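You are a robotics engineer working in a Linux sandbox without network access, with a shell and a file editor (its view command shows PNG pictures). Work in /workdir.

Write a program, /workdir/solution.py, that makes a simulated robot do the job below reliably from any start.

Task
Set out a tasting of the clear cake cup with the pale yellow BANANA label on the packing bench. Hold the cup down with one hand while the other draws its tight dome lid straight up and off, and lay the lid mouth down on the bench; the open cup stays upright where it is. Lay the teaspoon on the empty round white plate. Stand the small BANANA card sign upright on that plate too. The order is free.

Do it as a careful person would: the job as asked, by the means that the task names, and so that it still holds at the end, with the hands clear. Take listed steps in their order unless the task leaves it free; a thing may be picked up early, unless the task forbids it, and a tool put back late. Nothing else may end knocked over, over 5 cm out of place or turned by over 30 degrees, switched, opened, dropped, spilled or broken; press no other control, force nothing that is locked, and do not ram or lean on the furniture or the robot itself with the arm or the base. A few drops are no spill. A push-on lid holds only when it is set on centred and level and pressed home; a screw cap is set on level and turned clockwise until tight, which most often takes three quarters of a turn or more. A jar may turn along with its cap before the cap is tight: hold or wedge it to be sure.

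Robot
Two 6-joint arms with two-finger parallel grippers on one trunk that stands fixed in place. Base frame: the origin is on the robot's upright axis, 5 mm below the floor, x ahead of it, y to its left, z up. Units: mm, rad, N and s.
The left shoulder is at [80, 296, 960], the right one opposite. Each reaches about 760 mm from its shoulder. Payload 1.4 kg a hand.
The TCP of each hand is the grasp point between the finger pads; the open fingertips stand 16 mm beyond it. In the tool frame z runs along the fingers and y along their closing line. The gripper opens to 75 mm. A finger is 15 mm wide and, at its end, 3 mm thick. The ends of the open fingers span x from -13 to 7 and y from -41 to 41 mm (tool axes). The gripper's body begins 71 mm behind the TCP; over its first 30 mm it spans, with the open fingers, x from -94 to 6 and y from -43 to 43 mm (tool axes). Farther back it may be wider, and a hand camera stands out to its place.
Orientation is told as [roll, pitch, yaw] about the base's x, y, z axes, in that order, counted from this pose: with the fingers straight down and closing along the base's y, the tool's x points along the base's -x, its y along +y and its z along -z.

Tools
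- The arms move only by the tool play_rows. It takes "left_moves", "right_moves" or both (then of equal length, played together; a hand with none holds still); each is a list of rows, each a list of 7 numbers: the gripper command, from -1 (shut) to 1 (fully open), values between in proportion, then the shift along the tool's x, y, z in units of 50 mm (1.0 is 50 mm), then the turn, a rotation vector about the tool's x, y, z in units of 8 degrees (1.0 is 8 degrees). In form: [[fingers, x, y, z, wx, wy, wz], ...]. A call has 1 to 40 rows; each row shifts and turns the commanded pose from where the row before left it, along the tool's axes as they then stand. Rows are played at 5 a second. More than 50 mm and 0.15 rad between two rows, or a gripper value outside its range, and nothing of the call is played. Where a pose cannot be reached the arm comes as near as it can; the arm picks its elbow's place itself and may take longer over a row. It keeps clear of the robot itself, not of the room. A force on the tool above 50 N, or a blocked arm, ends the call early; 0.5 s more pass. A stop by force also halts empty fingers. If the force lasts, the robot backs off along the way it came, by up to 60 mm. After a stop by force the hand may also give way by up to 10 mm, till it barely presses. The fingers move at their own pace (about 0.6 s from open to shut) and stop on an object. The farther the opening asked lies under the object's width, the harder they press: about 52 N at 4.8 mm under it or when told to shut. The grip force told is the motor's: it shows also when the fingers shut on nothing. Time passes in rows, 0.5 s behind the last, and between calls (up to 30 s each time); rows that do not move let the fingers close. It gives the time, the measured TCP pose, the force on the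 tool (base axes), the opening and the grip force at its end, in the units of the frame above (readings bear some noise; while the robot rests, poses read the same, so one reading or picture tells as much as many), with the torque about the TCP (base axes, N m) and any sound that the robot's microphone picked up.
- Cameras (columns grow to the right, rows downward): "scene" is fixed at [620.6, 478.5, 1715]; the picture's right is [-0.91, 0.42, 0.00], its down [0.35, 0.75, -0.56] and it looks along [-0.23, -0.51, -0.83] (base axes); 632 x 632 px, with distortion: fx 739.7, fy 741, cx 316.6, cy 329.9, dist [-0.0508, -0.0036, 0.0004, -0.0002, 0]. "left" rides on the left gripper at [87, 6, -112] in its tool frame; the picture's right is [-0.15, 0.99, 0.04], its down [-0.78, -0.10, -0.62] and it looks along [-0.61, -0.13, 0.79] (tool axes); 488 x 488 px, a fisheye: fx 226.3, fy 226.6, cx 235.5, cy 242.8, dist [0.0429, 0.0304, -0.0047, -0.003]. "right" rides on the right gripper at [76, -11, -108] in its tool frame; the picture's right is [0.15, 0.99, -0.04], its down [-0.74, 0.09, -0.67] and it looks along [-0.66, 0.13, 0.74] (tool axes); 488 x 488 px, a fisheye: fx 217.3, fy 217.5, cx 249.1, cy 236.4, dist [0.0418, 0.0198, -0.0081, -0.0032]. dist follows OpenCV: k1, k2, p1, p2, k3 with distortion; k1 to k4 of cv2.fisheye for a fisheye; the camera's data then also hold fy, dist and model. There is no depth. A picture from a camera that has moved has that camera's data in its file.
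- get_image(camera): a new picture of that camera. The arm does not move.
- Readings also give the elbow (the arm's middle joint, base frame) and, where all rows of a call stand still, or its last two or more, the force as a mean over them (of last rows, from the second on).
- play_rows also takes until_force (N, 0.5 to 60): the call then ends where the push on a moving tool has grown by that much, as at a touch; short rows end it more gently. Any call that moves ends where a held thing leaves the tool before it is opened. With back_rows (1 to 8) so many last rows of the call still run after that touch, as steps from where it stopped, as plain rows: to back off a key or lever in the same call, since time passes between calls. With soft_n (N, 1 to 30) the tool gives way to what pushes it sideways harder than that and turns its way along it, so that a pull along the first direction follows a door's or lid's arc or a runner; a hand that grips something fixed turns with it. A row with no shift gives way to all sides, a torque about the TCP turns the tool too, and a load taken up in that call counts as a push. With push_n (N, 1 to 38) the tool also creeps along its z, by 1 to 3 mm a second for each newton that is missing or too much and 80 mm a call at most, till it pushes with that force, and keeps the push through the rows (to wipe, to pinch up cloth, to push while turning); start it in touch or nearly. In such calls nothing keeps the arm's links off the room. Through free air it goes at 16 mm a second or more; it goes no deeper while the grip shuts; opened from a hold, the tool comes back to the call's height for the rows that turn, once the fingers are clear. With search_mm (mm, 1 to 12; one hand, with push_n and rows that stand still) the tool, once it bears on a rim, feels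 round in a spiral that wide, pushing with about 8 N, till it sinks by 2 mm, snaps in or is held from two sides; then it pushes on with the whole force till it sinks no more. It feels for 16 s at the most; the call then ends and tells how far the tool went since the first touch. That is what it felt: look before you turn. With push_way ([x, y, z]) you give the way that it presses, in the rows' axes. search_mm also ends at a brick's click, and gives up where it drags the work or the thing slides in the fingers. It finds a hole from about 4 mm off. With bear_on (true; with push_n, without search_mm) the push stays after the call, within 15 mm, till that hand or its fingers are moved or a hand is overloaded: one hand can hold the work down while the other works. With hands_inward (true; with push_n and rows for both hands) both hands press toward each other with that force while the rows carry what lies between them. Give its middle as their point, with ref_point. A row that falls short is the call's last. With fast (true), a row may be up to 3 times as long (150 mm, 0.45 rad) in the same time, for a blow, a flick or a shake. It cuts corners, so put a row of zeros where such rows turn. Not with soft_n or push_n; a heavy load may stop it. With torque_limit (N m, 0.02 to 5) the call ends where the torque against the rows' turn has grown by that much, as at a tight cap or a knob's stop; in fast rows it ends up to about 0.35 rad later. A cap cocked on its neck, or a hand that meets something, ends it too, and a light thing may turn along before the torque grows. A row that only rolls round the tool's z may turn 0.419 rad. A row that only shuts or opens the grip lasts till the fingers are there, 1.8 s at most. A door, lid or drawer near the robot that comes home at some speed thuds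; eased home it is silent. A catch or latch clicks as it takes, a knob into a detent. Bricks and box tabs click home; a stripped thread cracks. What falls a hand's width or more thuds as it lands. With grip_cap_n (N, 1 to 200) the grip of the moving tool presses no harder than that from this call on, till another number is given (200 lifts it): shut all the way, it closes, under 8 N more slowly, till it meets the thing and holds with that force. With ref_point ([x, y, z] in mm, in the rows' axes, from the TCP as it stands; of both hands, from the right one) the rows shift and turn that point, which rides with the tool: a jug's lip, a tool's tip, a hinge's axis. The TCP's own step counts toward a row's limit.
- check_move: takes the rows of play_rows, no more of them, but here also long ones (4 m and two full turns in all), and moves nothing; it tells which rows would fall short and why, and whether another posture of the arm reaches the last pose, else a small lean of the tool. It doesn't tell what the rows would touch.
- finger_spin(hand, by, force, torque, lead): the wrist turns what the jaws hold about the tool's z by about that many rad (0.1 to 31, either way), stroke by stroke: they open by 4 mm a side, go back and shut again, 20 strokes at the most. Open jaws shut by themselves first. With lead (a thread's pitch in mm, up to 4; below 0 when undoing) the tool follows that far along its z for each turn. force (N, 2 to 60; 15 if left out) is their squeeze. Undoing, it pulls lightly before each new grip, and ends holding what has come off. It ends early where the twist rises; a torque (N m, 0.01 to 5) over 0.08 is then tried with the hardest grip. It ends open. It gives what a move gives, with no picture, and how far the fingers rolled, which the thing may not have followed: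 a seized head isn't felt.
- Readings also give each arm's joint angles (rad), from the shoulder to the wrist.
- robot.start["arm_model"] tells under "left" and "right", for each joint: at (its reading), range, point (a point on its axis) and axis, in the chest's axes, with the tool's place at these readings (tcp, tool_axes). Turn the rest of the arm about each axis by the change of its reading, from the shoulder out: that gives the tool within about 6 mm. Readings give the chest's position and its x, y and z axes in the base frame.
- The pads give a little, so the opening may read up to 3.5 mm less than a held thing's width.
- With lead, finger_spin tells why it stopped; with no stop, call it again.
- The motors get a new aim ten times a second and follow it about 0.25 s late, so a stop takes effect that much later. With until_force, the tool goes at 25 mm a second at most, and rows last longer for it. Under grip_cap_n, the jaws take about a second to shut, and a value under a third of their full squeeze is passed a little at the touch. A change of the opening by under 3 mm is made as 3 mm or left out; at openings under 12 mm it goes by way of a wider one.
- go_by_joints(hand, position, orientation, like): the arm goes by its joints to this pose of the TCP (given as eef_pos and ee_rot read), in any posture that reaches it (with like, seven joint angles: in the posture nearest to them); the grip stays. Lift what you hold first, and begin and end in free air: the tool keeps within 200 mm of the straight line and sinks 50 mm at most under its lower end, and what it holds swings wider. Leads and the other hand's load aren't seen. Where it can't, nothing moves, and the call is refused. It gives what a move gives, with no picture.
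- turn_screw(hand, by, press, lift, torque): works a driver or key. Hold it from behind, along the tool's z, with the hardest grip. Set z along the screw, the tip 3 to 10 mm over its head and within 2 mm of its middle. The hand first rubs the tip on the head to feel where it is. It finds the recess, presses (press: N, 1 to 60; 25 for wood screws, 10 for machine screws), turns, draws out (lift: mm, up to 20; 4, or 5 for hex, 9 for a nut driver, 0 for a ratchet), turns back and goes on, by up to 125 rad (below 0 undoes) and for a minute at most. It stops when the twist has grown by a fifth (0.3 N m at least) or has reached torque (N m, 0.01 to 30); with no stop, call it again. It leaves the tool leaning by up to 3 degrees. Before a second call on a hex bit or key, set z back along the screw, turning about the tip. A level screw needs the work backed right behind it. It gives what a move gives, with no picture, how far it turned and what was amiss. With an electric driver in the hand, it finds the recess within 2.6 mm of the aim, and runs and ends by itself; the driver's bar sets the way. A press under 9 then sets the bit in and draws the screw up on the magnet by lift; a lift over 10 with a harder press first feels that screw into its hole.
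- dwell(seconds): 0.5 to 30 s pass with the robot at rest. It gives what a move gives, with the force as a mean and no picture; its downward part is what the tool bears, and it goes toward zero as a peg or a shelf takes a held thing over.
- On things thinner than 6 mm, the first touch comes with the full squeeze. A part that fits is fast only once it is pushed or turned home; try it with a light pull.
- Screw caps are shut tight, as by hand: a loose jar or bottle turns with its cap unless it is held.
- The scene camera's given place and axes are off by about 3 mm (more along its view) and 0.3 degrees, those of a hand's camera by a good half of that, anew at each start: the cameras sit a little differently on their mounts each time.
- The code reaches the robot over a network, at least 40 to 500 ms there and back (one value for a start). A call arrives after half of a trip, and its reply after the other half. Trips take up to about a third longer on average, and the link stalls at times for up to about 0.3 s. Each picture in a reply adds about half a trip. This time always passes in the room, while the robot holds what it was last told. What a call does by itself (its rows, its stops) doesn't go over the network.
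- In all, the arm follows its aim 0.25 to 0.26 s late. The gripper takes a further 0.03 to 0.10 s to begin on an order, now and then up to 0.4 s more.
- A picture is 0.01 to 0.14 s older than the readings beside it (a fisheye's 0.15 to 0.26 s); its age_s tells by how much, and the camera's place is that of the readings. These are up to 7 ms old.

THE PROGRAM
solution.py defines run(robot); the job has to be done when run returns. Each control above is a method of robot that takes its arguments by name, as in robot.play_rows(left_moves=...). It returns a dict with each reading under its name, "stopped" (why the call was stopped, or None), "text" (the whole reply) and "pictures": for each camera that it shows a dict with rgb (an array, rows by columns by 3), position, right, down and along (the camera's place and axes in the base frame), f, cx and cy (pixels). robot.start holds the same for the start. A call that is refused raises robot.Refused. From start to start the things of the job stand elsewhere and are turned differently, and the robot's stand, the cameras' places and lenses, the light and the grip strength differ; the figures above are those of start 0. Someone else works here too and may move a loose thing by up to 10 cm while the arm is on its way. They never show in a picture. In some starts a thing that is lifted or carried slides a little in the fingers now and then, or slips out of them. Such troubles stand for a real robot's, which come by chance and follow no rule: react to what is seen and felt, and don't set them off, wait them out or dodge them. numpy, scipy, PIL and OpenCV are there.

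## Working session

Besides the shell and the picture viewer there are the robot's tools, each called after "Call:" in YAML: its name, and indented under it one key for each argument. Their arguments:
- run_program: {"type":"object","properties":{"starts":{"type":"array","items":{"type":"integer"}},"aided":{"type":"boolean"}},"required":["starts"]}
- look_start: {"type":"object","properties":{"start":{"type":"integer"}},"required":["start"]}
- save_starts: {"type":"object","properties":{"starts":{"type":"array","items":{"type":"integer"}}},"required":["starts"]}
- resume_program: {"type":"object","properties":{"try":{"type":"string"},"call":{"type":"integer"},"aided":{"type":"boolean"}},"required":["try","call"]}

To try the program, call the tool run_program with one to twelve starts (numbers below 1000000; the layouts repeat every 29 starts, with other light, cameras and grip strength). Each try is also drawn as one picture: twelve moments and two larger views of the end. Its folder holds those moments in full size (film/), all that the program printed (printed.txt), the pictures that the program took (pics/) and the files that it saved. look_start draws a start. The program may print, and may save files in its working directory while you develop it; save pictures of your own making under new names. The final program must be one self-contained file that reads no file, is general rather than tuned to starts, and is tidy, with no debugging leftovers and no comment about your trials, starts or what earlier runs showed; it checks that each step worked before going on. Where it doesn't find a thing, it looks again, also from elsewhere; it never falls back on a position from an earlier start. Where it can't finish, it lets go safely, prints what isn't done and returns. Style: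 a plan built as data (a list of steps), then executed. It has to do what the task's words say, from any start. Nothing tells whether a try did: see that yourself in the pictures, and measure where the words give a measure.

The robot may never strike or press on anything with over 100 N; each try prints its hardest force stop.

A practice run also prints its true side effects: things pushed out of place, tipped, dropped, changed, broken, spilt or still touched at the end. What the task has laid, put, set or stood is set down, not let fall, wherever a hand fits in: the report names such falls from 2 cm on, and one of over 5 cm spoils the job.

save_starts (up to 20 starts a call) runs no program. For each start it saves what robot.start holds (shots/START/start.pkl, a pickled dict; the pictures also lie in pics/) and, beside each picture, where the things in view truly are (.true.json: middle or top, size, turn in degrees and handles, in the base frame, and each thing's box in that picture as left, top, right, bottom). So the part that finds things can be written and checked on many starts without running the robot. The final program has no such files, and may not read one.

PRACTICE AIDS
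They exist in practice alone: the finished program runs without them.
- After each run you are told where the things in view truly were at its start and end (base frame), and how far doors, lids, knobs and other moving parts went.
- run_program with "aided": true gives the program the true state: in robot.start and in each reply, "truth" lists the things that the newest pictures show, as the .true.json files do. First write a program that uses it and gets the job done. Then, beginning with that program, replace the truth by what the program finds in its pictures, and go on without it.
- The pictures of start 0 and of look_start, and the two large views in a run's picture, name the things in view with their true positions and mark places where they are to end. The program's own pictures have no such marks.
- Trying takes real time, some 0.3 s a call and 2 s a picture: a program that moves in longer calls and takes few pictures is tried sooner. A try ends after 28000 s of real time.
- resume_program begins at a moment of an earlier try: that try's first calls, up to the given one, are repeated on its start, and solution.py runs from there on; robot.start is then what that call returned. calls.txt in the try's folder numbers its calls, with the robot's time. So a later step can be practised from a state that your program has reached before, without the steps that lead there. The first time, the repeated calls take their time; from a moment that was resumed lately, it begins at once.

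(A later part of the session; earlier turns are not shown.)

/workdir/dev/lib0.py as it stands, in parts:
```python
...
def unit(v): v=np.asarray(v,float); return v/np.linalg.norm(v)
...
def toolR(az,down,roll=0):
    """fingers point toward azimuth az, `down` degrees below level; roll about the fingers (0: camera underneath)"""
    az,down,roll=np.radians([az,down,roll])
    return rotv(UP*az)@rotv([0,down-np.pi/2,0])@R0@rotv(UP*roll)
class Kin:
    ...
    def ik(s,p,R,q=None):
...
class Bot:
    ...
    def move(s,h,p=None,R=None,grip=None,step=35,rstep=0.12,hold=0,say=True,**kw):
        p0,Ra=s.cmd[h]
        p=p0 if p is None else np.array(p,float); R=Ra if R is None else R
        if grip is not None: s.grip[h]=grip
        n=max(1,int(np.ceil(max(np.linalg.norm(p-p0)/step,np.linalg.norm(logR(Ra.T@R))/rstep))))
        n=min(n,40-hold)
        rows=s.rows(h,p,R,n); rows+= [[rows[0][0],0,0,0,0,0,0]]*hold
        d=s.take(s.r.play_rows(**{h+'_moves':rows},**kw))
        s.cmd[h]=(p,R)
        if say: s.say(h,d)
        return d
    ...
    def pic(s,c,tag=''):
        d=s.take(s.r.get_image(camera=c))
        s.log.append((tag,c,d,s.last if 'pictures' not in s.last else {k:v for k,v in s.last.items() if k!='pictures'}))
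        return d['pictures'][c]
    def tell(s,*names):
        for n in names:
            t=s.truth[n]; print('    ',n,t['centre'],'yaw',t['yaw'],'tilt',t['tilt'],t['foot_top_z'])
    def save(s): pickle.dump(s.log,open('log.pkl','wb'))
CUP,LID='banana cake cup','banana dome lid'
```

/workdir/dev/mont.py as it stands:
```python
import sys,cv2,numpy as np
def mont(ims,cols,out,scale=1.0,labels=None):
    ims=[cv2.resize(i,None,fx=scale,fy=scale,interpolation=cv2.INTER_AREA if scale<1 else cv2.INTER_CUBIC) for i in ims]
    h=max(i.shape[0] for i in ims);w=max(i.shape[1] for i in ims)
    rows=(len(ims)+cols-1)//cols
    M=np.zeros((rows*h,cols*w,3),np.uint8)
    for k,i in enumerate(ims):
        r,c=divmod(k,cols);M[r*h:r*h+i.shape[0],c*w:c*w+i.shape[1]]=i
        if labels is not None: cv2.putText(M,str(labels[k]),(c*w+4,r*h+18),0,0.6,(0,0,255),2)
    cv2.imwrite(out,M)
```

View /workdir/runs/003_start0/film.png

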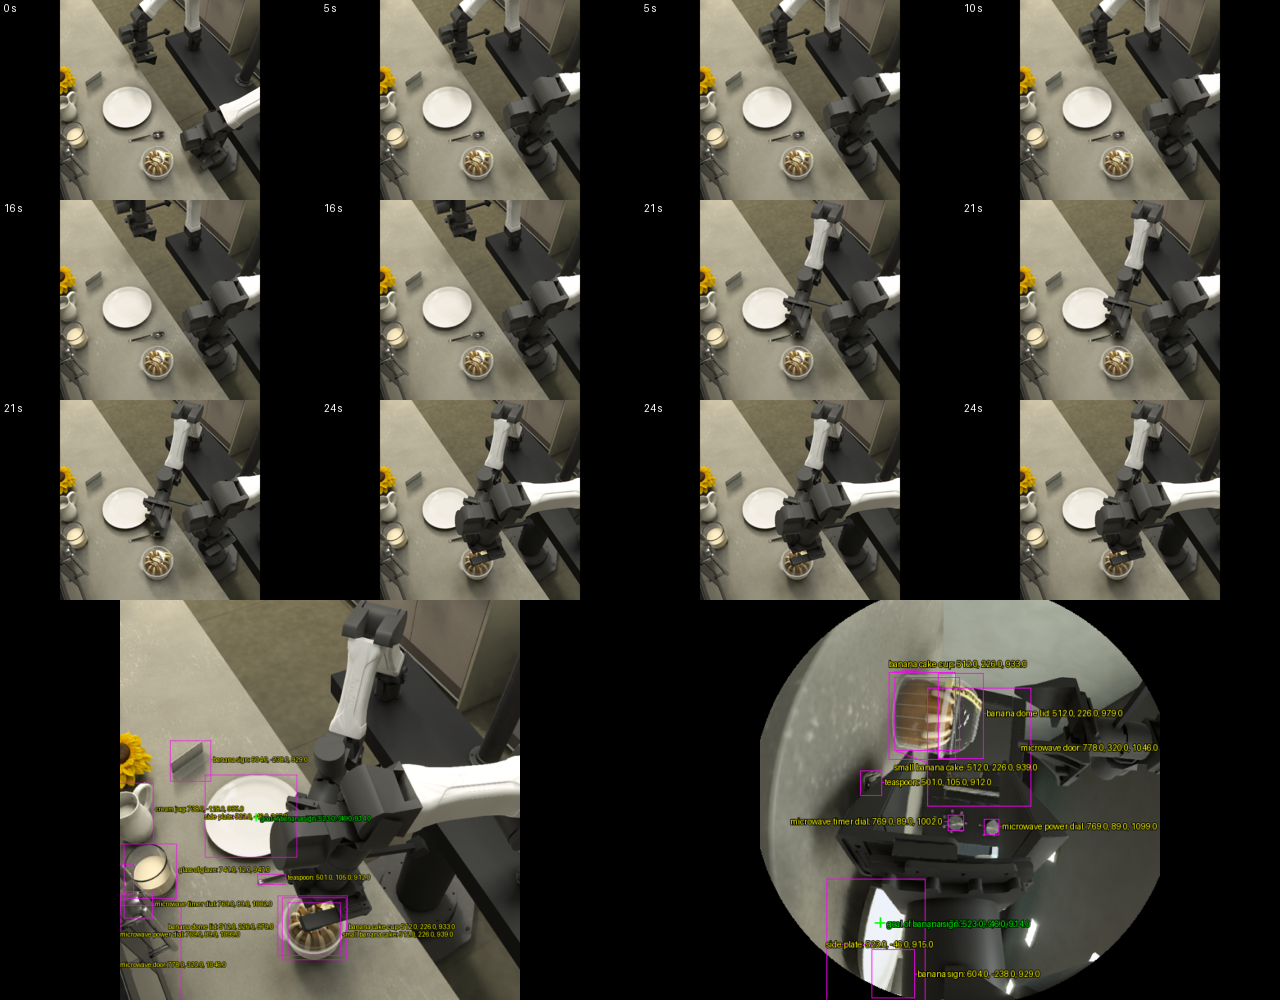

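```bash
cd /workdir && python3 -c "
import sys,json;sys.path.insert(0,'dev')
from mont import *
a=cv2.imread('runs/003_start0/pics/025_scene.png')[200:480,170:450]
b=cv2.imread('runs/003_start0/pics/024_right.png')
c=cv2.imread('shots/20/pics/000_scene.png')[0:230,260:490]
d=cv2.imread('shots/26/pics/000_scene.png')[330:632,330:632]
mont([cv2.resize(i,(700,700),interpolation=cv2.INTER_CUBIC) for i in (a,b,c,d)],2,'dev/z.png')
"
```

```text
(no output)
```

View /workdir/dev/z.png

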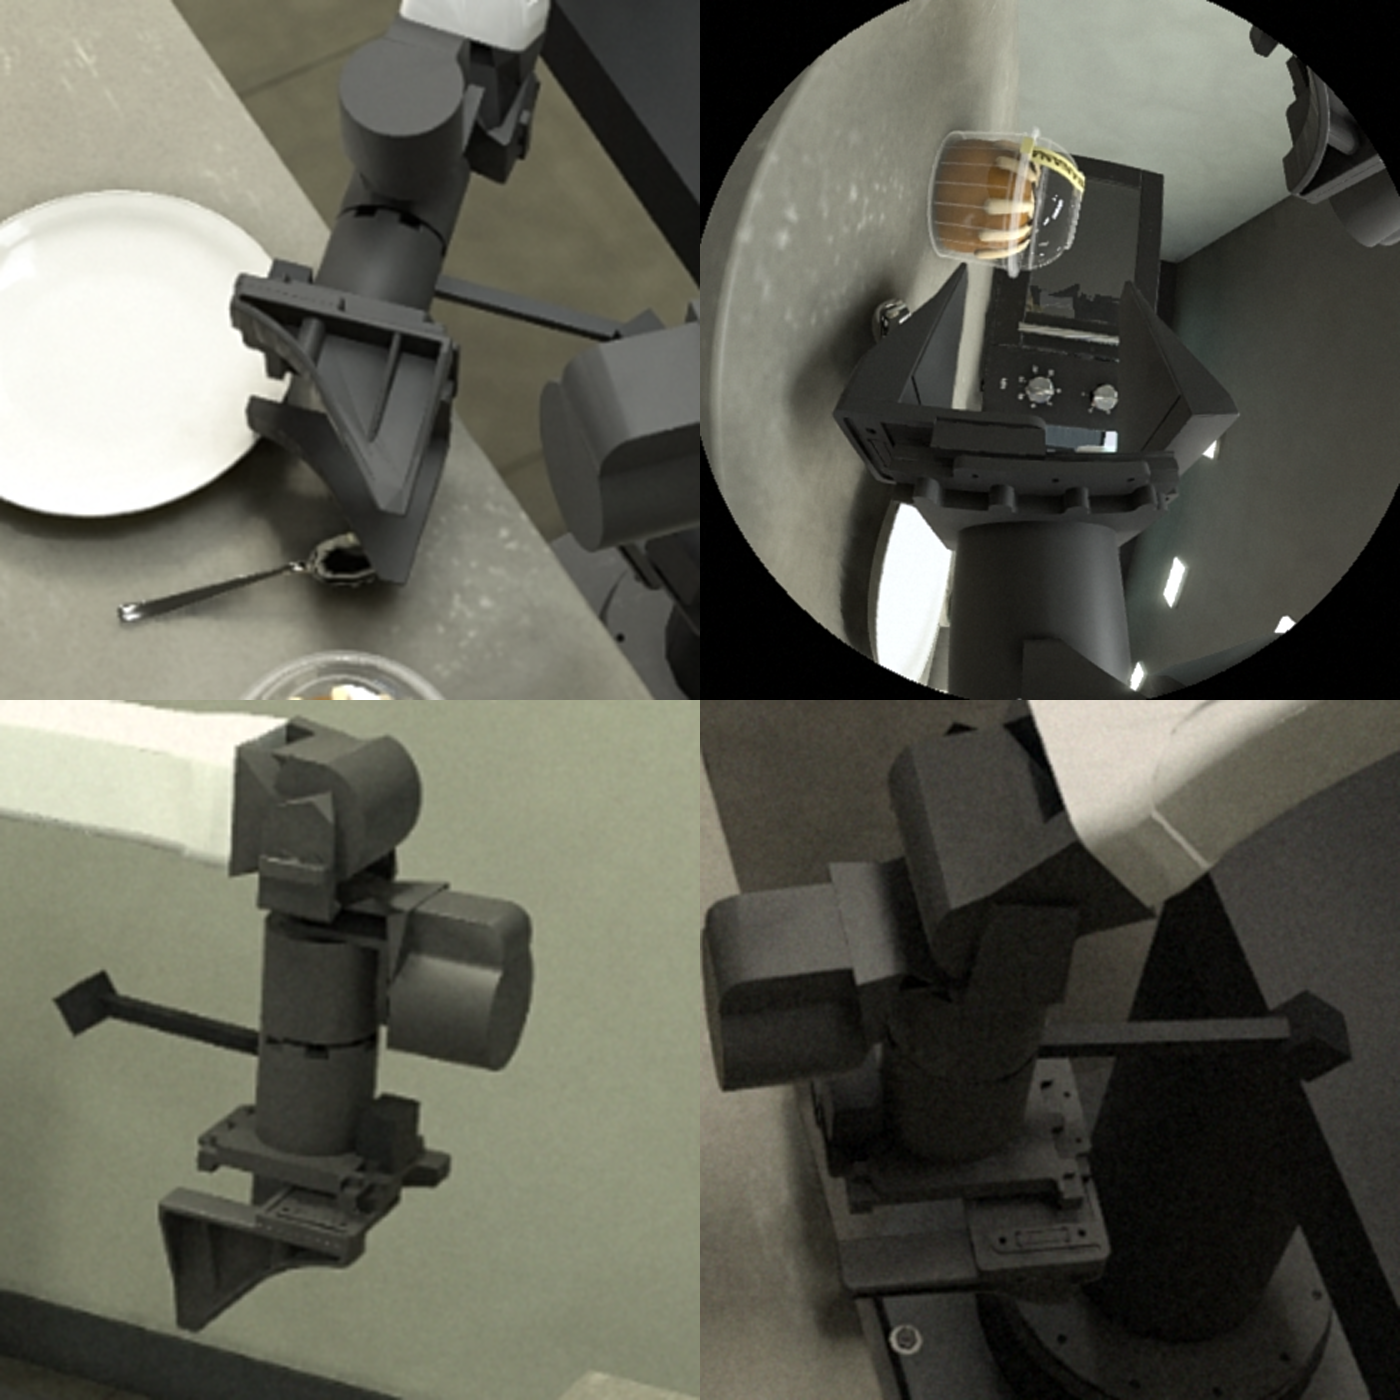

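```bash
cd /workdir && cat >> dev/lib0.py <<'E'
class Cam:
    def __init__(s,d):
        s.p=np.array(d['position'],float); s.R=Rot.from_matrix(np.array([d['right'],d['down'],d['along']]).T).as_matrix()
        s.K=np.array([[d['f'],0,d['cx']],[0,d.get('fy',d['f']),d['cy']],[0,0,1.]]); s.D=np.array(d.get('dist',np.zeros(5)),float)
        s.fish=d.get('model')=='fisheye'; s.rgb=d.get('rgb')
    def proj(s,P):
        P=np.asarray(P,float); X=(P-s.p)@s.R; k=s.D
        if s.fish:
            r=np.hypot(X[...,0],X[...,1])+1e-9; t=np.arctan2(r,X[...,2]); t2=np.minimum(t*t,1.9)
            td=t*(1+t2*(k[0]+t2*(k[1]+t2*(k[2]+t2*k[3])))); x=X[...,0]/r*td; y=X[...,1]/r*td
        else:
            a=X[...,0]/X[...,2]; b=X[...,1]/X[...,2]; r2=a*a+b*b; m=1+r2*(k[0]+r2*(k[1]+r2*k[4]))
            x=a*m+2*k[2]*a*b+k[3]*(r2+2*a*a); y=b*m+k[2]*(r2+2*b*b)+2*k[3]*a*b
        return np.stack([x*s.K[0,0]+s.K[0,2],y*s.K[1,1]+s.K[1,2]],-1)
    def ray(s,uv):
        uv=np.asarray(uv,float); q=uv.reshape(-1,1,2)
        n=(cv2.fisheye.undistortPoints(q,s.K,s.D) if s.fish else cv2.undistortPoints(q,s.K,s.D)).reshape(-1,2)
        v=np.c_[n,np.ones(len(n))]@s.R.T; v/=np.linalg.norm(v,axis=1)[:,None]
        return v.reshape(uv.shape[:-1]+(3,))
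E
cat > dev/a1.py <<'E'
from lib0 import *
L=pickle.load(open('../runs/003_start0/log.pkl','rb'))
for tag,c,d,last in L:
    cam=Cam(d['pictures'][c]); print(c,d['text'])
    for t in d['truth']:
        if 'box' in t:
            b=t['box']; print('  ',t['name'],cam.proj(t['centre']),(b[0]+b[2])/2,(b[1]+b[3])/2,[k for k in t])
E
cd dev; python3 a1.py | cut -c1-150
```

```text
scene taken
left taken
right taken
scene taken
```

```bash
cd /workdir/dev && python3 -c "
from lib0 import *
import json
L=pickle.load(open('../runs/003_start0/log.pkl','rb'))
print(L[2][2]['truth'])
for s in range(0,6):
  d=pickle.load(open(f'../shots/{s}/start.pkl','rb'))
  for c in ('left','right','scene'):
    cam=Cam(d['pictures'][c])
    o=[]
    for t in json.load(open(f'../shots/{s}/pics/000_{c}.true.json'))['things']:
        if 'box' in t and t['name'] in('small banana cake','bud pot','banana sign'):
            b=t['box']; o.append((t['name'][:8],cam.proj(t['centre'])-[(b[0]+b[2])/2,(b[1]+b[3])/2]))
    print(s,c,o)
from mont import *
ims=[]
for tag,c,d,last in L:
    cam=Cam(d['pictures'][c]); im=cv2.resize(cam.rgb[...,::-1],None,fx=2,fy=2)
    a=np.linspace(0,6.283,60)
    for (x,y,z,r) in ((512,226,961,55.5),(512,226,905,48),(512,226,998,27),(523,-46,925,100)):
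        for u in cam.proj(np.c_[x+r*np.cos(a),y+r*np.sin(a),a*0+z]): cv2.circle(im,tuple(int(v) for v in u*2+1),1,(0,0,255),-1)
    ims.append(im)
mont(ims[1:3],2,'z.png')
"
```

```text
[{'name': 'banana cake cup', 'centre': [512.0, 226.0, 933.0], 'size': [101.0, 96.0, 56.0], 'yaw': -97.0, 'tilt': 0, 'foot_top_z': [904.0, 961.0]}, {'name': 'teaspoon', 'centre': [501.0, 105.0, 912.0], 'size': [140.0, 29.0, 14.0], 'yaw': 168.0, 'tilt': 0, 'foot_top_z': [905.0, 919.0], 'handles': [[520.0, 101.0, 911.0]]}, {'name': 'side plate', 'centre': [523.0, -46.0, 915.0], 'size': [200.0, 197.0, 20.0], 'yaw': 90.0, 'tilt': 0, 'foot_top_z': [905.0, 925.0]}, {'name': 'banana sign', 'centre': [604.0, -238.0, 929.0], 'size': [88.0, 29.0, 49.0], 'yaw': 22.0, 'tilt': 0, 'foot_top_z': [905.0, 954.0]}, {'name': 'banana dome lid', 'centre': [512.0, 226.0, 979.0], 'size': [111.0, 111.0, 37.0], 'yaw': -97.0, 'tilt': 0, 'foot_top_z': [961.0, 998.0]}, {'name': 'small banana cake', 'centre': [512.0, 226.0, 939.0], 'size': [85.0, 85.0, 61.0], 'yaw': -69.0, 'tilt': 0, 'foot_top_z': [908.0, 969.0]}, {'name': 'microwave door', 'centre': [778.0, 320.0, 1046.0], 'handles': [[738.0, 171.0, 1046.0]], 'moves': 'turns', 'axis': [0.0, 0.0, -1.0], 'pivot': [750.0, 490.0, 1040.0], 'now': 0.0, 'shut_open': [0.0, 100.0]}, {'name': 'microwave power dial', 'centre': [769.0, 89.0, 1099.0], 'handles': [[769.0, 89.0, 1099.0]], 'moves': 'turns', 'axis': [1.0, 0.08, 0.0], 'pivot': [783.0, 90.0, 1099.0], 'now': 180.0, 'shut_open': [0.0, 180.0]}, {'name': 'microwave timer dial', 'centre': [769.0, 89.0, 1002.0], 'handles': [[769.0, 89.0, 1002.0]], 'moves': 'turns', 'axis': [1.0, 0.08, 0.0], 'pivot': [783.0, 90.0, 1002.0], 'now': 0.0, 'shut_open': [0.0, 300.0]}, {'name': 'glass of glaze', 'centre': [741.0, 12.0, 947.0], 'size':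 [75.0, 73.0, 85.0], 'yaw': 112.0, 'tilt': 0, 'foot_top_z': [905.0, 990.0]}, {'name': 'cream jug', 'centre': [738.0, -128.0, 955.0], 'size': [115.0, 75.0, 100.0], 'yaw': -137.0, 'tilt': 0, 'foot_top_z': [905.0, 1005.0], 'handles': [[699.0, -165.0, 968.0]]}]
0 left [('banana s', array([21.5, 20.9])), ('bud pot', array([18.5, 19.9]))]
0 right [('small ba', array([0.3, 6. ]))]
0 scene [('banana s', array([-1.2, -0.8])), ('small ba', array([3.1, 2.3])), ('bud pot', array([-15.9, -17.8]))]
1 left [('banana s', array([-28. , -10.4]))]
1 right [('small ba', array([  3.9, -24.1]))]
1 scene [('banana s', array([ 0.3, -1.2])), ('small ba', array([ 3.4, -2.8]))]
2 left [('banana s', array([-4.7,  2.8])), ('small ba', array([24. , -9.1])), ('bud pot', array([-3.1,  3. ]))]
2 right [('small ba', array([-4.6,  4.6]))]
2 scene [('banana s', array([ 5.5, -3.2])), ('small ba', array([ 6.8, -1.2])), ('bud pot', array([ -1.7, -19.3]))]
3 left [('banana s', array([-16.9, -14.2])), ('small ba', array([-41.1,  -9.8]))]
3 right [('banana s', array([33. , -9.2])), ('small ba', array([18.2,  6.2]))]
3 scene [('banana s', array([-7. ,  0.7])), ('small ba', array([-6.3,  0.9]))]
4 left [('banana s', array([-7.1,  2.7])), ('bud pot', array([-10.4,   4. ]))]
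4 right [('small ba', array([ 0.5, -1.2]))]
4 scene [('banana s', array([ 3.2, -4.7])), ('small ba', array([ 5.9, -5. ])), ('bud pot', array([ -7., -23.]))]
5 left [('banana s', array([-10.6,  -0.7])), ('small ba', array([12.7, -6.5])), ('bud pot', array([-10.2,   1.1]))]
5 right [('small ba', array([-4. ,  0.2]))]
5 scene [('banana s', array([-7. , -7.5])), ('small ba', array([-4.4, -7.1])), ('bud pot', array([-14.5, -27.1]))]
```

View /workdir/dev/z.png

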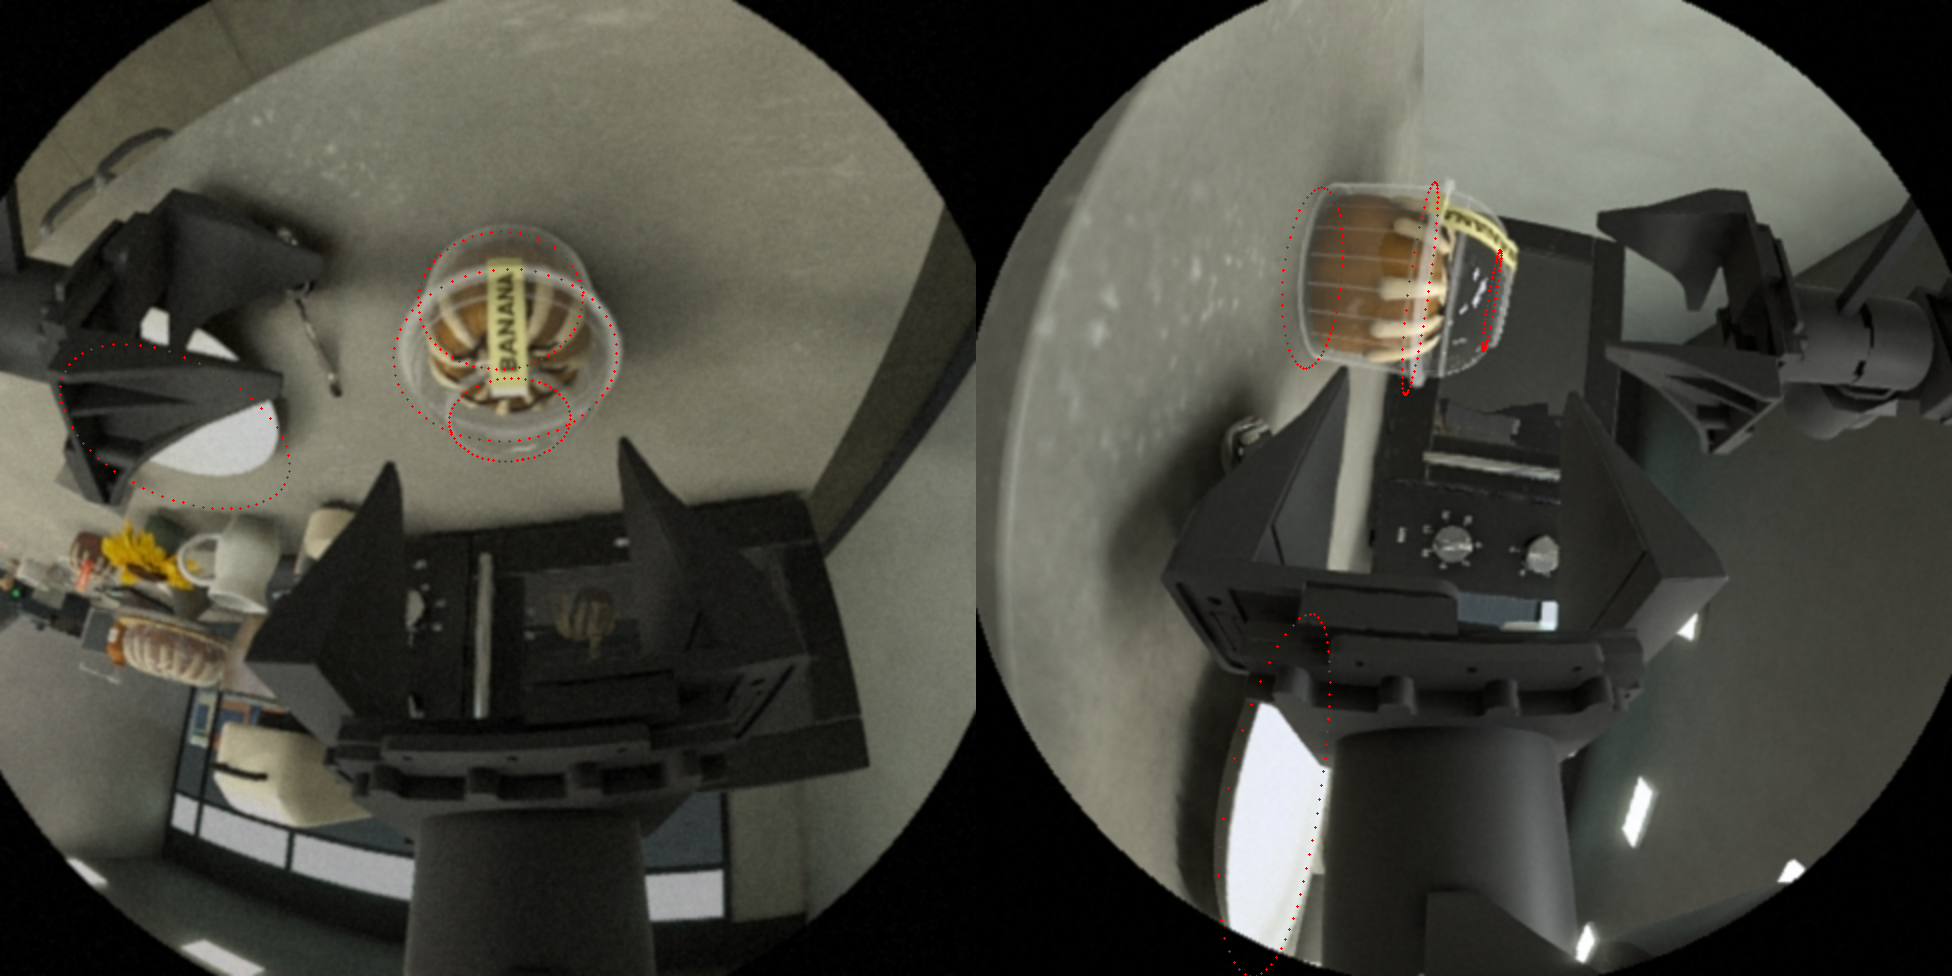

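```bash
cd /workdir && cat > dev/e2.py <<'E'
def run(robot):
    b=Bot(robot)
    p,R=b.cmd['left']
    b.move('left',p+[0,0,130])
    c=np.array(b.truth[CUP]['centre']); zb=b.truth['side plate']['foot_top_z'][0]
    p,R=b.cmd['right']
    b.move('right',p+[0,0,130])
    az=np.degrees(np.arctan2(c[1]+300,c[0]-60)); u=np.array([np.cos(np.radians(az)),np.sin(np.radians(az)),0])
    Rr=toolR(az,10,90)
    b.move('right',np.r_[c[:2],zb+200]-u*200,Rr,grip=10)
    b.move('right',np.r_[c[:2],zb+100]-u*140,Rr)
    Rl=toolR(-7,60)
    b.move('left',np.r_[c[:2],zb+160]-[60,0,0],toolR(-7,45))
    b.move('left',np.r_[c[:2],zb+120],Rl)
    for z in range(110,78,-4): b.move('left',np.r_[c[:2],zb+z],Rl)
    b.pic('left');b.pic('right');b.tell(CUP,LID)
    b.move('left',grip=0,grip_cap_n=15,hold=5)
    b.pic('left');b.pic('right');b.tell(CUP,LID)
    for z in (95,105,115): b.move('left',np.r_[c[:2],zb+z],Rl,step=4)
    b.pic('left');b.pic('right');b.tell(CUP,LID)
    b.save()
E
cat dev/lib0.py dev/e2.py > solution.py
cat > dev/show.py <<'E'
import sys,glob
sys.path.insert(0,'/workdir/dev')
from mont import *
def last(): return sorted(glob.glob('/workdir/runs/*'))[-1]
if __name__=='__main__':
    pat=sys.argv[1] if len(sys.argv)>1 else '*'
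    cols=int(sys.argv[2]) if len(sys.argv)>2 else 3
    sc=float(sys.argv[3]) if len(sys.argv)>3 else 1
    fs=[f for f in sorted(glob.glob(last()+f'/pics/{pat}.png')) if '/000_' not in f]
    ims=[cv2.imread(f) for f in fs]
    if len(sys.argv)>4:
        x0,y0,x1,y1=map(int,sys.argv[4].split(',')); ims=[i[y0:y1,x0:x1] for i in ims]
    mont(ims,cols,'/workdir/dev/z.png',sc,[f.split('/')[-1][:-4] for f in fs])
E
```

```text
(no output)
```

Call:
run_program:
  starts: [0]
  aided: true

```text
start 0: the program ran to its end; ended at 28 s after 24 calls; force stops 0; side effects: the hand isn't clear of cup banana/cap; picture: runs/004_start0/film.png
truly, at the start (base frame, mm): banana cake cup middle [512.0, 226.0, 933.0], turned -97.0 degrees; teaspoon middle [501.0, 105.0, 912.0], turned 168.0 degrees; side plate middle [521.0, -50.0, 915.0], turned 94.0 degrees; banana sign middle [604.0, -238.0, 929.0], turned 22.0 degrees; small banana cake middle [512.0, 226.0, 939.0], turned -69.0 degrees; banana dome lid middle [512.0, 226.0, 979.0], turned -97.0 degrees; left bench cupboard door middle [390.0, 166.0, 515.0], turned to 0.0 degrees (shut 0.0, open 108.0); right bench cupboard door middle [436.0, -398.0, 515.0], turned to 0.0 degrees (shut 0.0, open 108.0); spare silk sunflower middle [746.0, -275.0, 955.0], turned 95.0 degrees; bud pot middle [743.0, -276.0, 931.0], turned 95.0 degrees
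truly, at the end (base frame, mm): banana cake cup middle [506.0, 224.0, 933.0], turned -104.0 degrees; teaspoon middle [501.0, 105.0, 912.0], turned 168.0 degrees; side plate middle [521.0, -50.0, 915.0], turned 94.0 degrees; banana sign middle [604.0, -238.0, 929.0], turned 22.0 degrees; banana dome lid middle [506.0, 224.0, 979.0], turned -104.0 degrees; small banana cake middle [506.0, 224.0, 939.0], turned -75.0 degrees; microwave door middle [778.0, 320.0, 1046.0], turned to 0.0 degrees (shut 0.0, open 100.0); microwave timer dial middle [769.0, 89.0, 1002.0], turned to 0.0 degrees (shut 0.0, open 300.0); microwave power dial middle [769.0, 89.0, 1099.0], turned to 180.0 degrees (shut 0.0, open 180.0); glass of glaze middle [741.0, 12.0, 947.0], turned 112.0 degrees; cream jug middle [738.0, -128.0, 955.0], turned -137.0 degrees
truly, parts that move: left bench cupboard door turns from 0 (shut) to 108 (open) degrees: 0 at the start, 0 to 0 on the way, 0 at the end; right bench cupboard door turns from 0 (shut) to 108 (open) degrees: 0 at the start, 0 to 0 on the way, 0 at the end; microwave power dial turns from 0 (shut) to 180 (open) degrees: 180 at the start, 180 to 180 on the way, 180 at the end; microwave timer dial turns from 0 (shut) to 300 (open) degrees: 0 at the start, 0 to 0 on the way, 0 at the end; microwave door turns from 0 (shut) to 100 (open) degrees: 0 at the start, 0 to 0 on the way, 0 at the end; microwave turntable turns from 0 (shut) to 90 (open) degrees: 0 at the start, 0 to 0 on the way, 0 at the end
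t1.4 left cmd[ 298.3  243.7 1015.3] err[ 3.6  1.1 -2.7] rerr[-0.1 -0.1  0.1] F[-5.1, -0.7, -2.9] w75.0 g0.0 
t2.9 right cmd[ 306.6 -300.9 1014.5] err[ 0.1  0.5 -2.2] rerr[-0.   0.1 -0.1] F[-3.9, -0.1, -3.1] w75.0 g0.1 
t6.1 right cmd[ 381.7   74.3 1105. ] err[ 2.6 -5.   5.3] rerr[ 0.1 -0.3  0.3] F[-2.4, -3.6, 0.4] w10.6 g0.0 
t7.6 right cmd[ 420.8  119.8 1005. ] err[-2.8 -5.   0.5] rerr[-0.4  0.2  0.3] F[-3.0, -4.2, 1.1] w10.6 g0.0 
t9.6 left cmd[ 452.  226. 1065.] err[-1.8  0.7 -3.4] rerr[-0.2  0.7  0.4] F[-0.6, 0.6, 0.6] w75.0 g0.0 
t10.9 left cmd[ 512.  226. 1025.] err[-4.9 -0.1  2. ] rerr[-0.  -0.3  0.2] F[-9.6, 1.1, -5.4] w75.0 g0.0 
t11.7 left cmd[ 512.  226. 1015.] err[-2.2 -0.7  4.3] rerr[-0.1 -0.6  0.2] F[1.2, -0.7, 1.8] w75.0 g0.0 
t12.6 left cmd[ 512.  226. 1011.] err[-1.4 -0.7  5.1] rerr[-0.1 -0.6  0.3] F[1.5, -0.4, 2.6] w75.0 g0.0 
t13.4 left cmd[ 512.  226. 1007.] err[-1.5 -0.8  3.1] rerr[-0.  -0.4  0.3] F[0.6, -1.2, 1.6] w75.0 g0.1 
t14.2 left cmd[ 512.  226. 1003.] err[-1.  -1.   4.6] rerr[-0.  -0.4  0.2] F[2.6, -0.7, 2.5] w75.0 g0.1 
t15.1 left cmd[512. 226. 999.] err[ 1.  -1.4  7.5] rerr[-0.1 -0.9  0.2] F[5.0, -0.7, 4.9] w75.0 g0.0 
t16.0 left cmd[512. 226. 995.] err[ 2.7 -1.2 10.9] rerr[-0.1 -1.5  0.4] F[4.4, -0.5, 6.0] w75.0 g0.1 
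t16.8 left cmd[512. 226. 991.] err[ 4.  -1.1 14.5] rerr[-0.1 -2.2  0.3] F[0.9, 0.3, 6.1] w75.0 g0.1 
t17.7 left cmd[512. 226. 987.] err[ 5.1 -1.5 18.4] rerr[-0.1 -3.   0.3] F[5.2, -1.4, 8.4] w75.0 g0.0 
     banana cake cup [516.0, 226.0, 933.0] yaw -99.0 tilt 0 [904.0, 961.0]
     banana dome lid [516.0, 226.0, 979.0] yaw -99.0 tilt 0 [961.0, 998.0]
t20.9 left cmd[512. 226. 987.] err[ 5.9 -0.1 17.6] rerr[ 0.2 -3.2  0.1] F[-3.3, 0.4, 3.4] w62.1 g11.0 
     banana cake cup [517.0, 221.0, 933.0] yaw -99.0 tilt 0 [904.0, 961.0]
     banana dome lid [517.0, 221.0, 979.0] yaw -99.0 tilt 0 [961.0, 998.0]
t23.3 left cmd[ 512.  226. 1000.] err[1.4 0.4 5.7] rerr[ 0.4 -1.5  0. ] F[-3.7, 0.4, -1.8] w61.4 g13.5 
t25.1 left cmd[ 512.  226. 1010.] err[-2.5  1.  -1.7] rerr[0.6 0.1 0. ] F[-3.8, 1.0, -3.9] w59.1 g9.7 
t27.3 left cmd[ 512.  226. 1020.] err[-1.7 -0.6  2.8] rerr[ 0.2 -0.4 -0.2] F[-2.8, -0.5, -1.4] w35.6 g0.1 stopped in row 3 (left hand): the held thing left the tool; the commanded pose is now the measured one
     banana cake cup [506.0, 224.0, 933.0] yaw -104.0 tilt 0 [904.0, 961.0]
     banana dome lid [506.0, 224.0, 979.0] yaw -104.0 tilt 0 [961.0, 998.0]
```

```bash
cd /workdir && python3 dev/show.py '*' 2 1.6 80,40,400,300; head -8 $(ls -d runs/*|tail -1)/printed.txt
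```

```text
t1.4 left cmd[ 298.3  243.7 1015.3] err[ 3.6  1.1 -2.7] rerr[-0.1 -0.1  0.1] F[-5.1, -0.7, -2.9] w75.0 g0.0 
t2.9 right cmd[ 306.6 -300.9 1014.5] err[ 0.1  0.5 -2.2] rerr[-0.   0.1 -0.1] F[-3.9, -0.1, -3.1] w75.0 g0.1 
t6.1 right cmd[ 381.7   74.3 1105. ] err[ 2.6 -5.   5.3] rerr[ 0.1 -0.3  0.3] F[-2.4, -3.6, 0.4] w10.6 g0.0 
t7.6 right cmd[ 420.8  119.8 1005. ] err[-2.8 -5.   0.5] rerr[-0.4  0.2  0.3] F[-3.0, -4.2, 1.1] w10.6 g0.0 
t9.6 left cmd[ 452.  226. 1065.] err[-1.8  0.7 -3.4] rerr[-0.2  0.7  0.4] F[-0.6, 0.6, 0.6] w75.0 g0.0 
t10.9 left cmd[ 512.  226. 1025.] err[-4.9 -0.1  2. ] rerr[-0.  -0.3  0.2] F[-9.6, 1.1, -5.4] w75.0 g0.0 
t11.7 left cmd[ 512.  226. 1015.] err[-2.2 -0.7  4.3] rerr[-0.1 -0.6  0.2] F[1.2, -0.7, 1.8] w75.0 g0.0 
t12.6 left cmd[ 512.  226. 1011.] err[-1.4 -0.7  5.1] rerr[-0.1 -0.6  0.3] F[1.5, -0.4, 2.6] w75.0 g0.0 
```

View /workdir/dev/z.png

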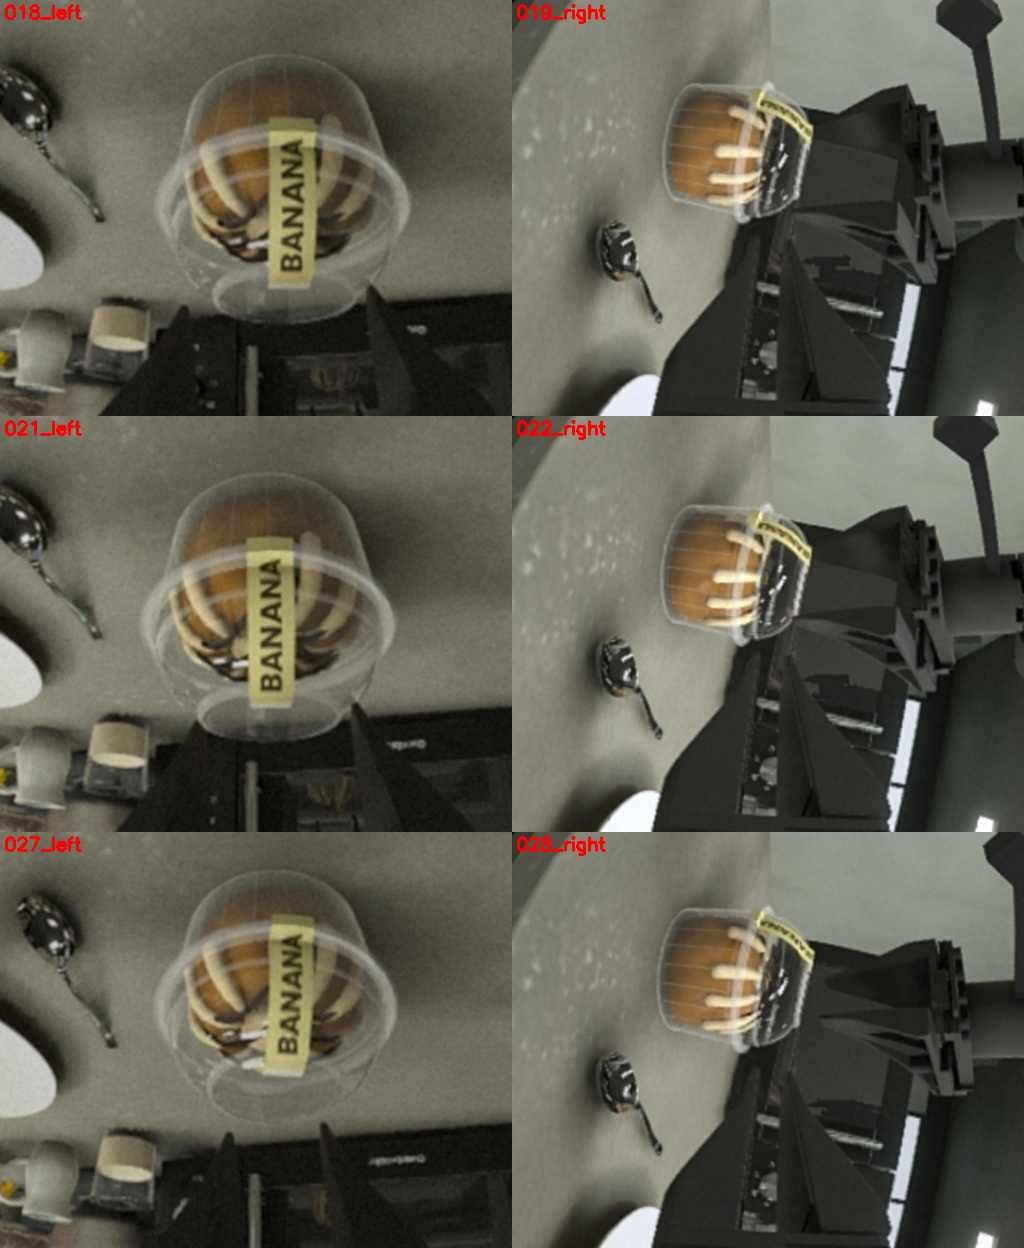

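```bash
cd /workdir/dev && cat > a2.py <<'E'
from lib0 import *
from mont import *
L=pickle.load(open('../runs/003_start0/log.pkl','rb'))
cam=Cam(L[2][2]['pictures']['right'])
c=np.array([512,226,905.])
u=unit(np.cross(c-cam.p,UP))
S=7
a,z=np.meshgrid(np.arange(-75,75,1/S),np.arange(115,-10,-1/S))
uv=cam.proj(c+a[...,None]*u+z[...,None]*UP).astype(np.float32)
im=cv2.remap(cam.rgb[...,::-1],uv[...,0],uv[...,1],cv2.INTER_LANCZOS4)
for x in range(-70,71,10):
  for zz in range(0,111,10): cv2.circle(im,((x+75)*S,(115-zz)*S),1,(0,0,255),-1)
cv2.imwrite('z.png',im);print(cam.p-c)
E
python3 a2.py
```

```text
[-201.1 -119.4   76.8]
```

View /workdir/dev/z.png

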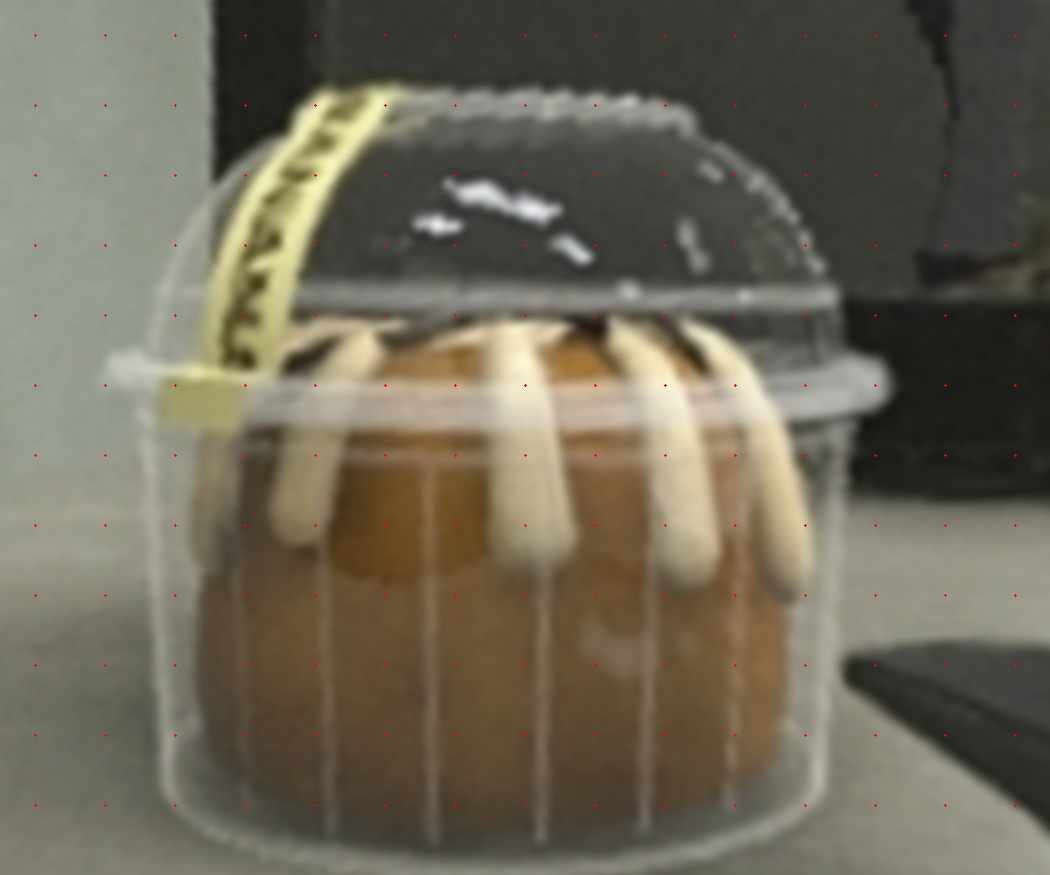

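```bash
cd /workdir/dev && cat > truth.py <<'E'
import json,pickle
def T(s):
    t={}
    for c in ('left','right','scene'):
        for x in json.load(open(f'/workdir/shots/{s}/pics/000_{c}.true.json'))['things']: t[x['name']]=x
    return t
def S(s): return pickle.load(open(f'/workdir/shots/{s}/start.pkl','rb'))
E
cat > a3.py <<'E'
from lib0 import *
from truth import *
d=S(0);K={h:Kin(d['arm_model'][h],np.array(d['chest position'])) for h in ('left','right')}
for s in range(29):
    t=T(s);c=np.array(t[CUP]['centre']);zb=t['side plate']['foot_top_z'][0];ds=S(s)
    o=''
    for down in (45,55,65):
      for az in (-30,-45,-60,-75,-90,-105):
        u=np.array([np.cos(np.radians(az)),np.sin(np.radians(az)),0])
        best=min(K['left'].ik(np.r_[c[:2],zb+40]-u*42,toolR(az,down,180),[0,1,0,1,.5,1.57,q7])[1] for q7 in (-1.7,1.7))
        o+='#' if best<1 else '.'
      o+=' '
    az=np.degrees(np.arctan2(c[1]+300,c[0]-60)); u=np.array([np.cos(np.radians(az)),np.sin(np.radians(az)),0])
    e=[K['right'].ik(np.r_[c[:2],zb+56]-u*50+toolR(az,dn,90)@[0,dn*.6+3,-16],toolR(az,dn,90),[.7,1,0,1,0,1.57,1.5])[1] for dn in (0,10,20,30,40)]
    print(s,c[:2],zb,o,np.round(e),ds['left_eef_pos'],ds['right_eef_pos'])
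E
python3 a3.py
```

```text
0 [512. 226.] 905.0 ..###. ..###. ..###.  [0. 0. 0. 0. 0.] [298.3, 243.7, 885.3] [306.6, -300.9, 884.5]
1 [551. 293.] 905.0 ..##.. ..##.. ..##..  [  0.   0.   0.   0. 269.] [305.5, 299.5, 884.1] [307.4, -299.1, 884.3]
2 [551. 234.] 891.0 ..##.. ..##.. ..##..  [0. 0. 0. 0. 0.] [307.1, 297.9, 884.9] [305.6, -298.8, 884.0]
3 [537. 323.] 909.0 .###.. .###.. .###..  [  0.   0.   0.  77. 339.] [305.9, 303.0, 884.7] [306.1, -299.4, 884.3]
4 [518. 263.] 910.0 ..##.. ..##.. ..##..  [0. 0. 0. 0. 0.] [304.6, 300.0, 884.7] [307.4, -298.5, 884.2]
5 [563. 204.] 901.0 ..##.. ..##.. ..##..  [0. 0. 0. 0. 0.] [306.1, 302.9, 884.8] [306.5, -300.1, 884.0]
6 [592. 240.] 906.0 ..##.. ..##.. ..#...  [  0.   0.   0.   0. 223.] [302.9, 298.1, 892.5] [399.3, -302.9, 885.2]
7 [511. 146.] 910.0 ...##. ...##. ...##.  [0. 0. 0. 0. 0.] [305.5, 302.0, 1033.5] [236.3, -462.6, 1034.3]
8 [532. 207.] 908.0 ..##.. ..###. ..###.  [0. 0. 0. 0. 0.] [308.6, 303.1, 887.1] [306.3, -299.5, 884.2]
9 [628. 318.] 899.0 ..#... ..#... ......  [  0.  64. 242. 255. 497.] [393.4, 297.3, 887.2] [397.1, -303.2, 884.0]
10 [530. 148.] 901.0 ...##. ...##. ...##.  [0. 0. 0. 0. 0.] [305.0, 299.2, 884.5] [306.9, -302.6, 884.4]
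11 [547. 204.] 902.0 ..##.. ..##.. ..##..  [0. 0. 0. 0. 0.] [305.0, 299.7, 884.9] [307.4, -301.6, 884.6]
12 [556. 232.] 902.0 ..##.. ..##.. ..##..  [0. 0. 0. 0. 0.] [306.2, 297.8, 1032.0] [236.6, -461.9, 1033.6]
13 [560. 272.] 896.0 ..##.. ..##.. ..##..  [  0.   0.   0.   0. 217.] [306.7, 300.4, 1032.8] [236.4, -462.6, 1034.1]
14 [626. 349.] 903.0 ..#... ...... ......  [169.  32. 272. 404. 539.] [280.1, 575.6, 891.6] [396.9, -301.5, 884.2]
15 [560. 266.] 910.0 ..##.. ..##.. ..##..  [  0.   0.   0.   0. 218.] [305.6, 302.2, 884.4] [304.2, -299.9, 884.2]
16 [644. 302.] 904.0 ..#... ...... ......  [  0.  16.  35. 267. 497.] [397.6, 301.1, 885.9] [393.3, -300.6, 884.5]
17 [495. 225.] 903.0 ..###. ..###. ..###.  [0. 0. 0. 0. 0.] [235.5, 460.4, 1034.0] [306.7, -300.2, 884.7]
18 [567. 274.] 909.0 ..##.. ..##.. ..##..  [  0.   0.   0.   0. 259.] [306.3, 300.3, 884.9] [305.8, -300.8, 884.3]
19 [605. 212.] 904.0 ..##.. ..##.. ..#...  [ 0.  0.  0.  0. 88.] [306.2, 302.2, 885.0] [305.6, -301.4, 884.4]
20 [561. 320.] 897.0 ..#... ..#... ..#...  [  0.   0.   0. 160. 408.] [308.5, 301.3, 1032.6] [237.9, -461.0, 1033.6]
21 [526. 153.] 908.0 ...##. ...##. ...##.  [0. 0. 0. 0. 0.] [306.6, 298.0, 884.8] [305.9, -300.8, 884.3]
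22 [524. 137.] 906.0 ...##. ...##. ...##.  [0. 0. 0. 0. 0.] [305.7, 302.6, 1033.1] [236.8, -463.0, 1034.3]
23 [510. 287.] 899.0 ..##.. ..##.. ..##..  [ 0.  0.  0.  0. 14.] [305.6, 302.5, 884.6] [306.0, -302.4, 884.4]
24 [609. 214.] 894.0 ..##.. ..##.. ..#...  [ 0.  0.  0.  0. 90.] [396.2, 299.6, 885.6] [307.5, -302.6, 884.7]
25 [655. 243.] 903.0 ..#... ..#... ......  [  0.   0.   0. 135. 429.] [397.2, 299.5, 885.6] [397.4, -297.1, 884.9]
26 [541. 259.] 903.0 ..##.. ..##.. ..##..  [ 0.  0.  0.  0. 19.] [306.5, 298.3, 884.3] [305.9, -299.8, 884.4]
27 [523. 143.] 904.0 ...##. ...##. ...##.  [0. 0. 0. 0. 0.] [305.4, 302.5, 885.3] [306.5, -300.1, 884.5]
28 [577. 120.] 891.0 ...#.. ...#.. ...#..  [0. 0. 0. 0. 0.] [398.2, 299.9, 885.5] [307.9, -303.0, 885.0]
```

```bash
cd /workdir && cat >> dev/lib0.py <<'E'
def U(az): return np.array([np.cos(np.radians(az)),np.sin(np.radians(az)),0])
E
sed -i "s/        s.cmd\[h\]=(p,R)$/        s.cmd[h]=(p,R)\n        if d['stopped'] and 'now the measured' in d['stopped']: s.cmd[h]=s.pose(h)/" dev/lib0.py
cat > dev/e3.py <<'E'
def run(robot):
    b=Bot(robot)
    p,R=b.cmd['left']
    b.move('left',p+[0,0,130])
    zb=b.truth['side plate']['foot_top_z'][0]
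    for az in (-61,-79,-97):
        c=np.r_[b.truth[CUP]['centre'][:2],zb]; az+=b.truth[CUP]['yaw']+97
        u=U(az);Rl=toolR(az,48,180)
        if az>-62:
            b.move('left',c-u*110+UP*110,toolR(az,60,-90),say=False)
        b.move('left',c-u*110+UP*110,Rl,say=False); print(b.last['left_joint angles'])
        b.move('left',c-u*75+UP*40,Rl)
        b.move('left',c-u*30+UP*40,Rl,step=4)
        b.pic('left');b.tell(CUP)
        b.move('left',grip=0,grip_cap_n=7,hold=5)
        b.move('left',grip=0,grip_cap_n=20,hold=5)
        b.move('left',b.cmd['left'][0]+UP*25,Rl,step=4)
        b.pic('left');b.tell(CUP)
        b.move('left',b.cmd['left'][0]-UP*25,Rl,step=4,say=False)
        b.move('left',grip=75,hold=3,say=False)
        b.move('left',c-u*90+UP*50,Rl,say=False)
        b.pic('scene');b.tell(CUP)
    b.save()
E
cat dev/lib0.py dev/e3.py > solution.py; cd dev; python3 -c "
from lib0 import *
from truth import *
d=S(0);K={h:Kin(d['arm_model'][h],np.array(d['chest position'])) for h in ('left','right')}
for r in (-90,90,180): print(K['left'].ik(np.array([512,226,1015])-U(-61)*110,toolR(-61,60,r)))"
```

```text
(array([-0.3,  0.5,  0. ,  1.1,  1.4,  1.1,  0.3]), np.float64(0.00236495125952817))
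(array([-0.2,  0.1,  0. ,  1.6,  1.2,  1.1, -2.1]), np.float64(150.53479564523735))
(array([-0.4,  0.3,  0. ,  1.5,  1.3,  1.1,  1.7]), np.float64(0.00019046120813265201))
```

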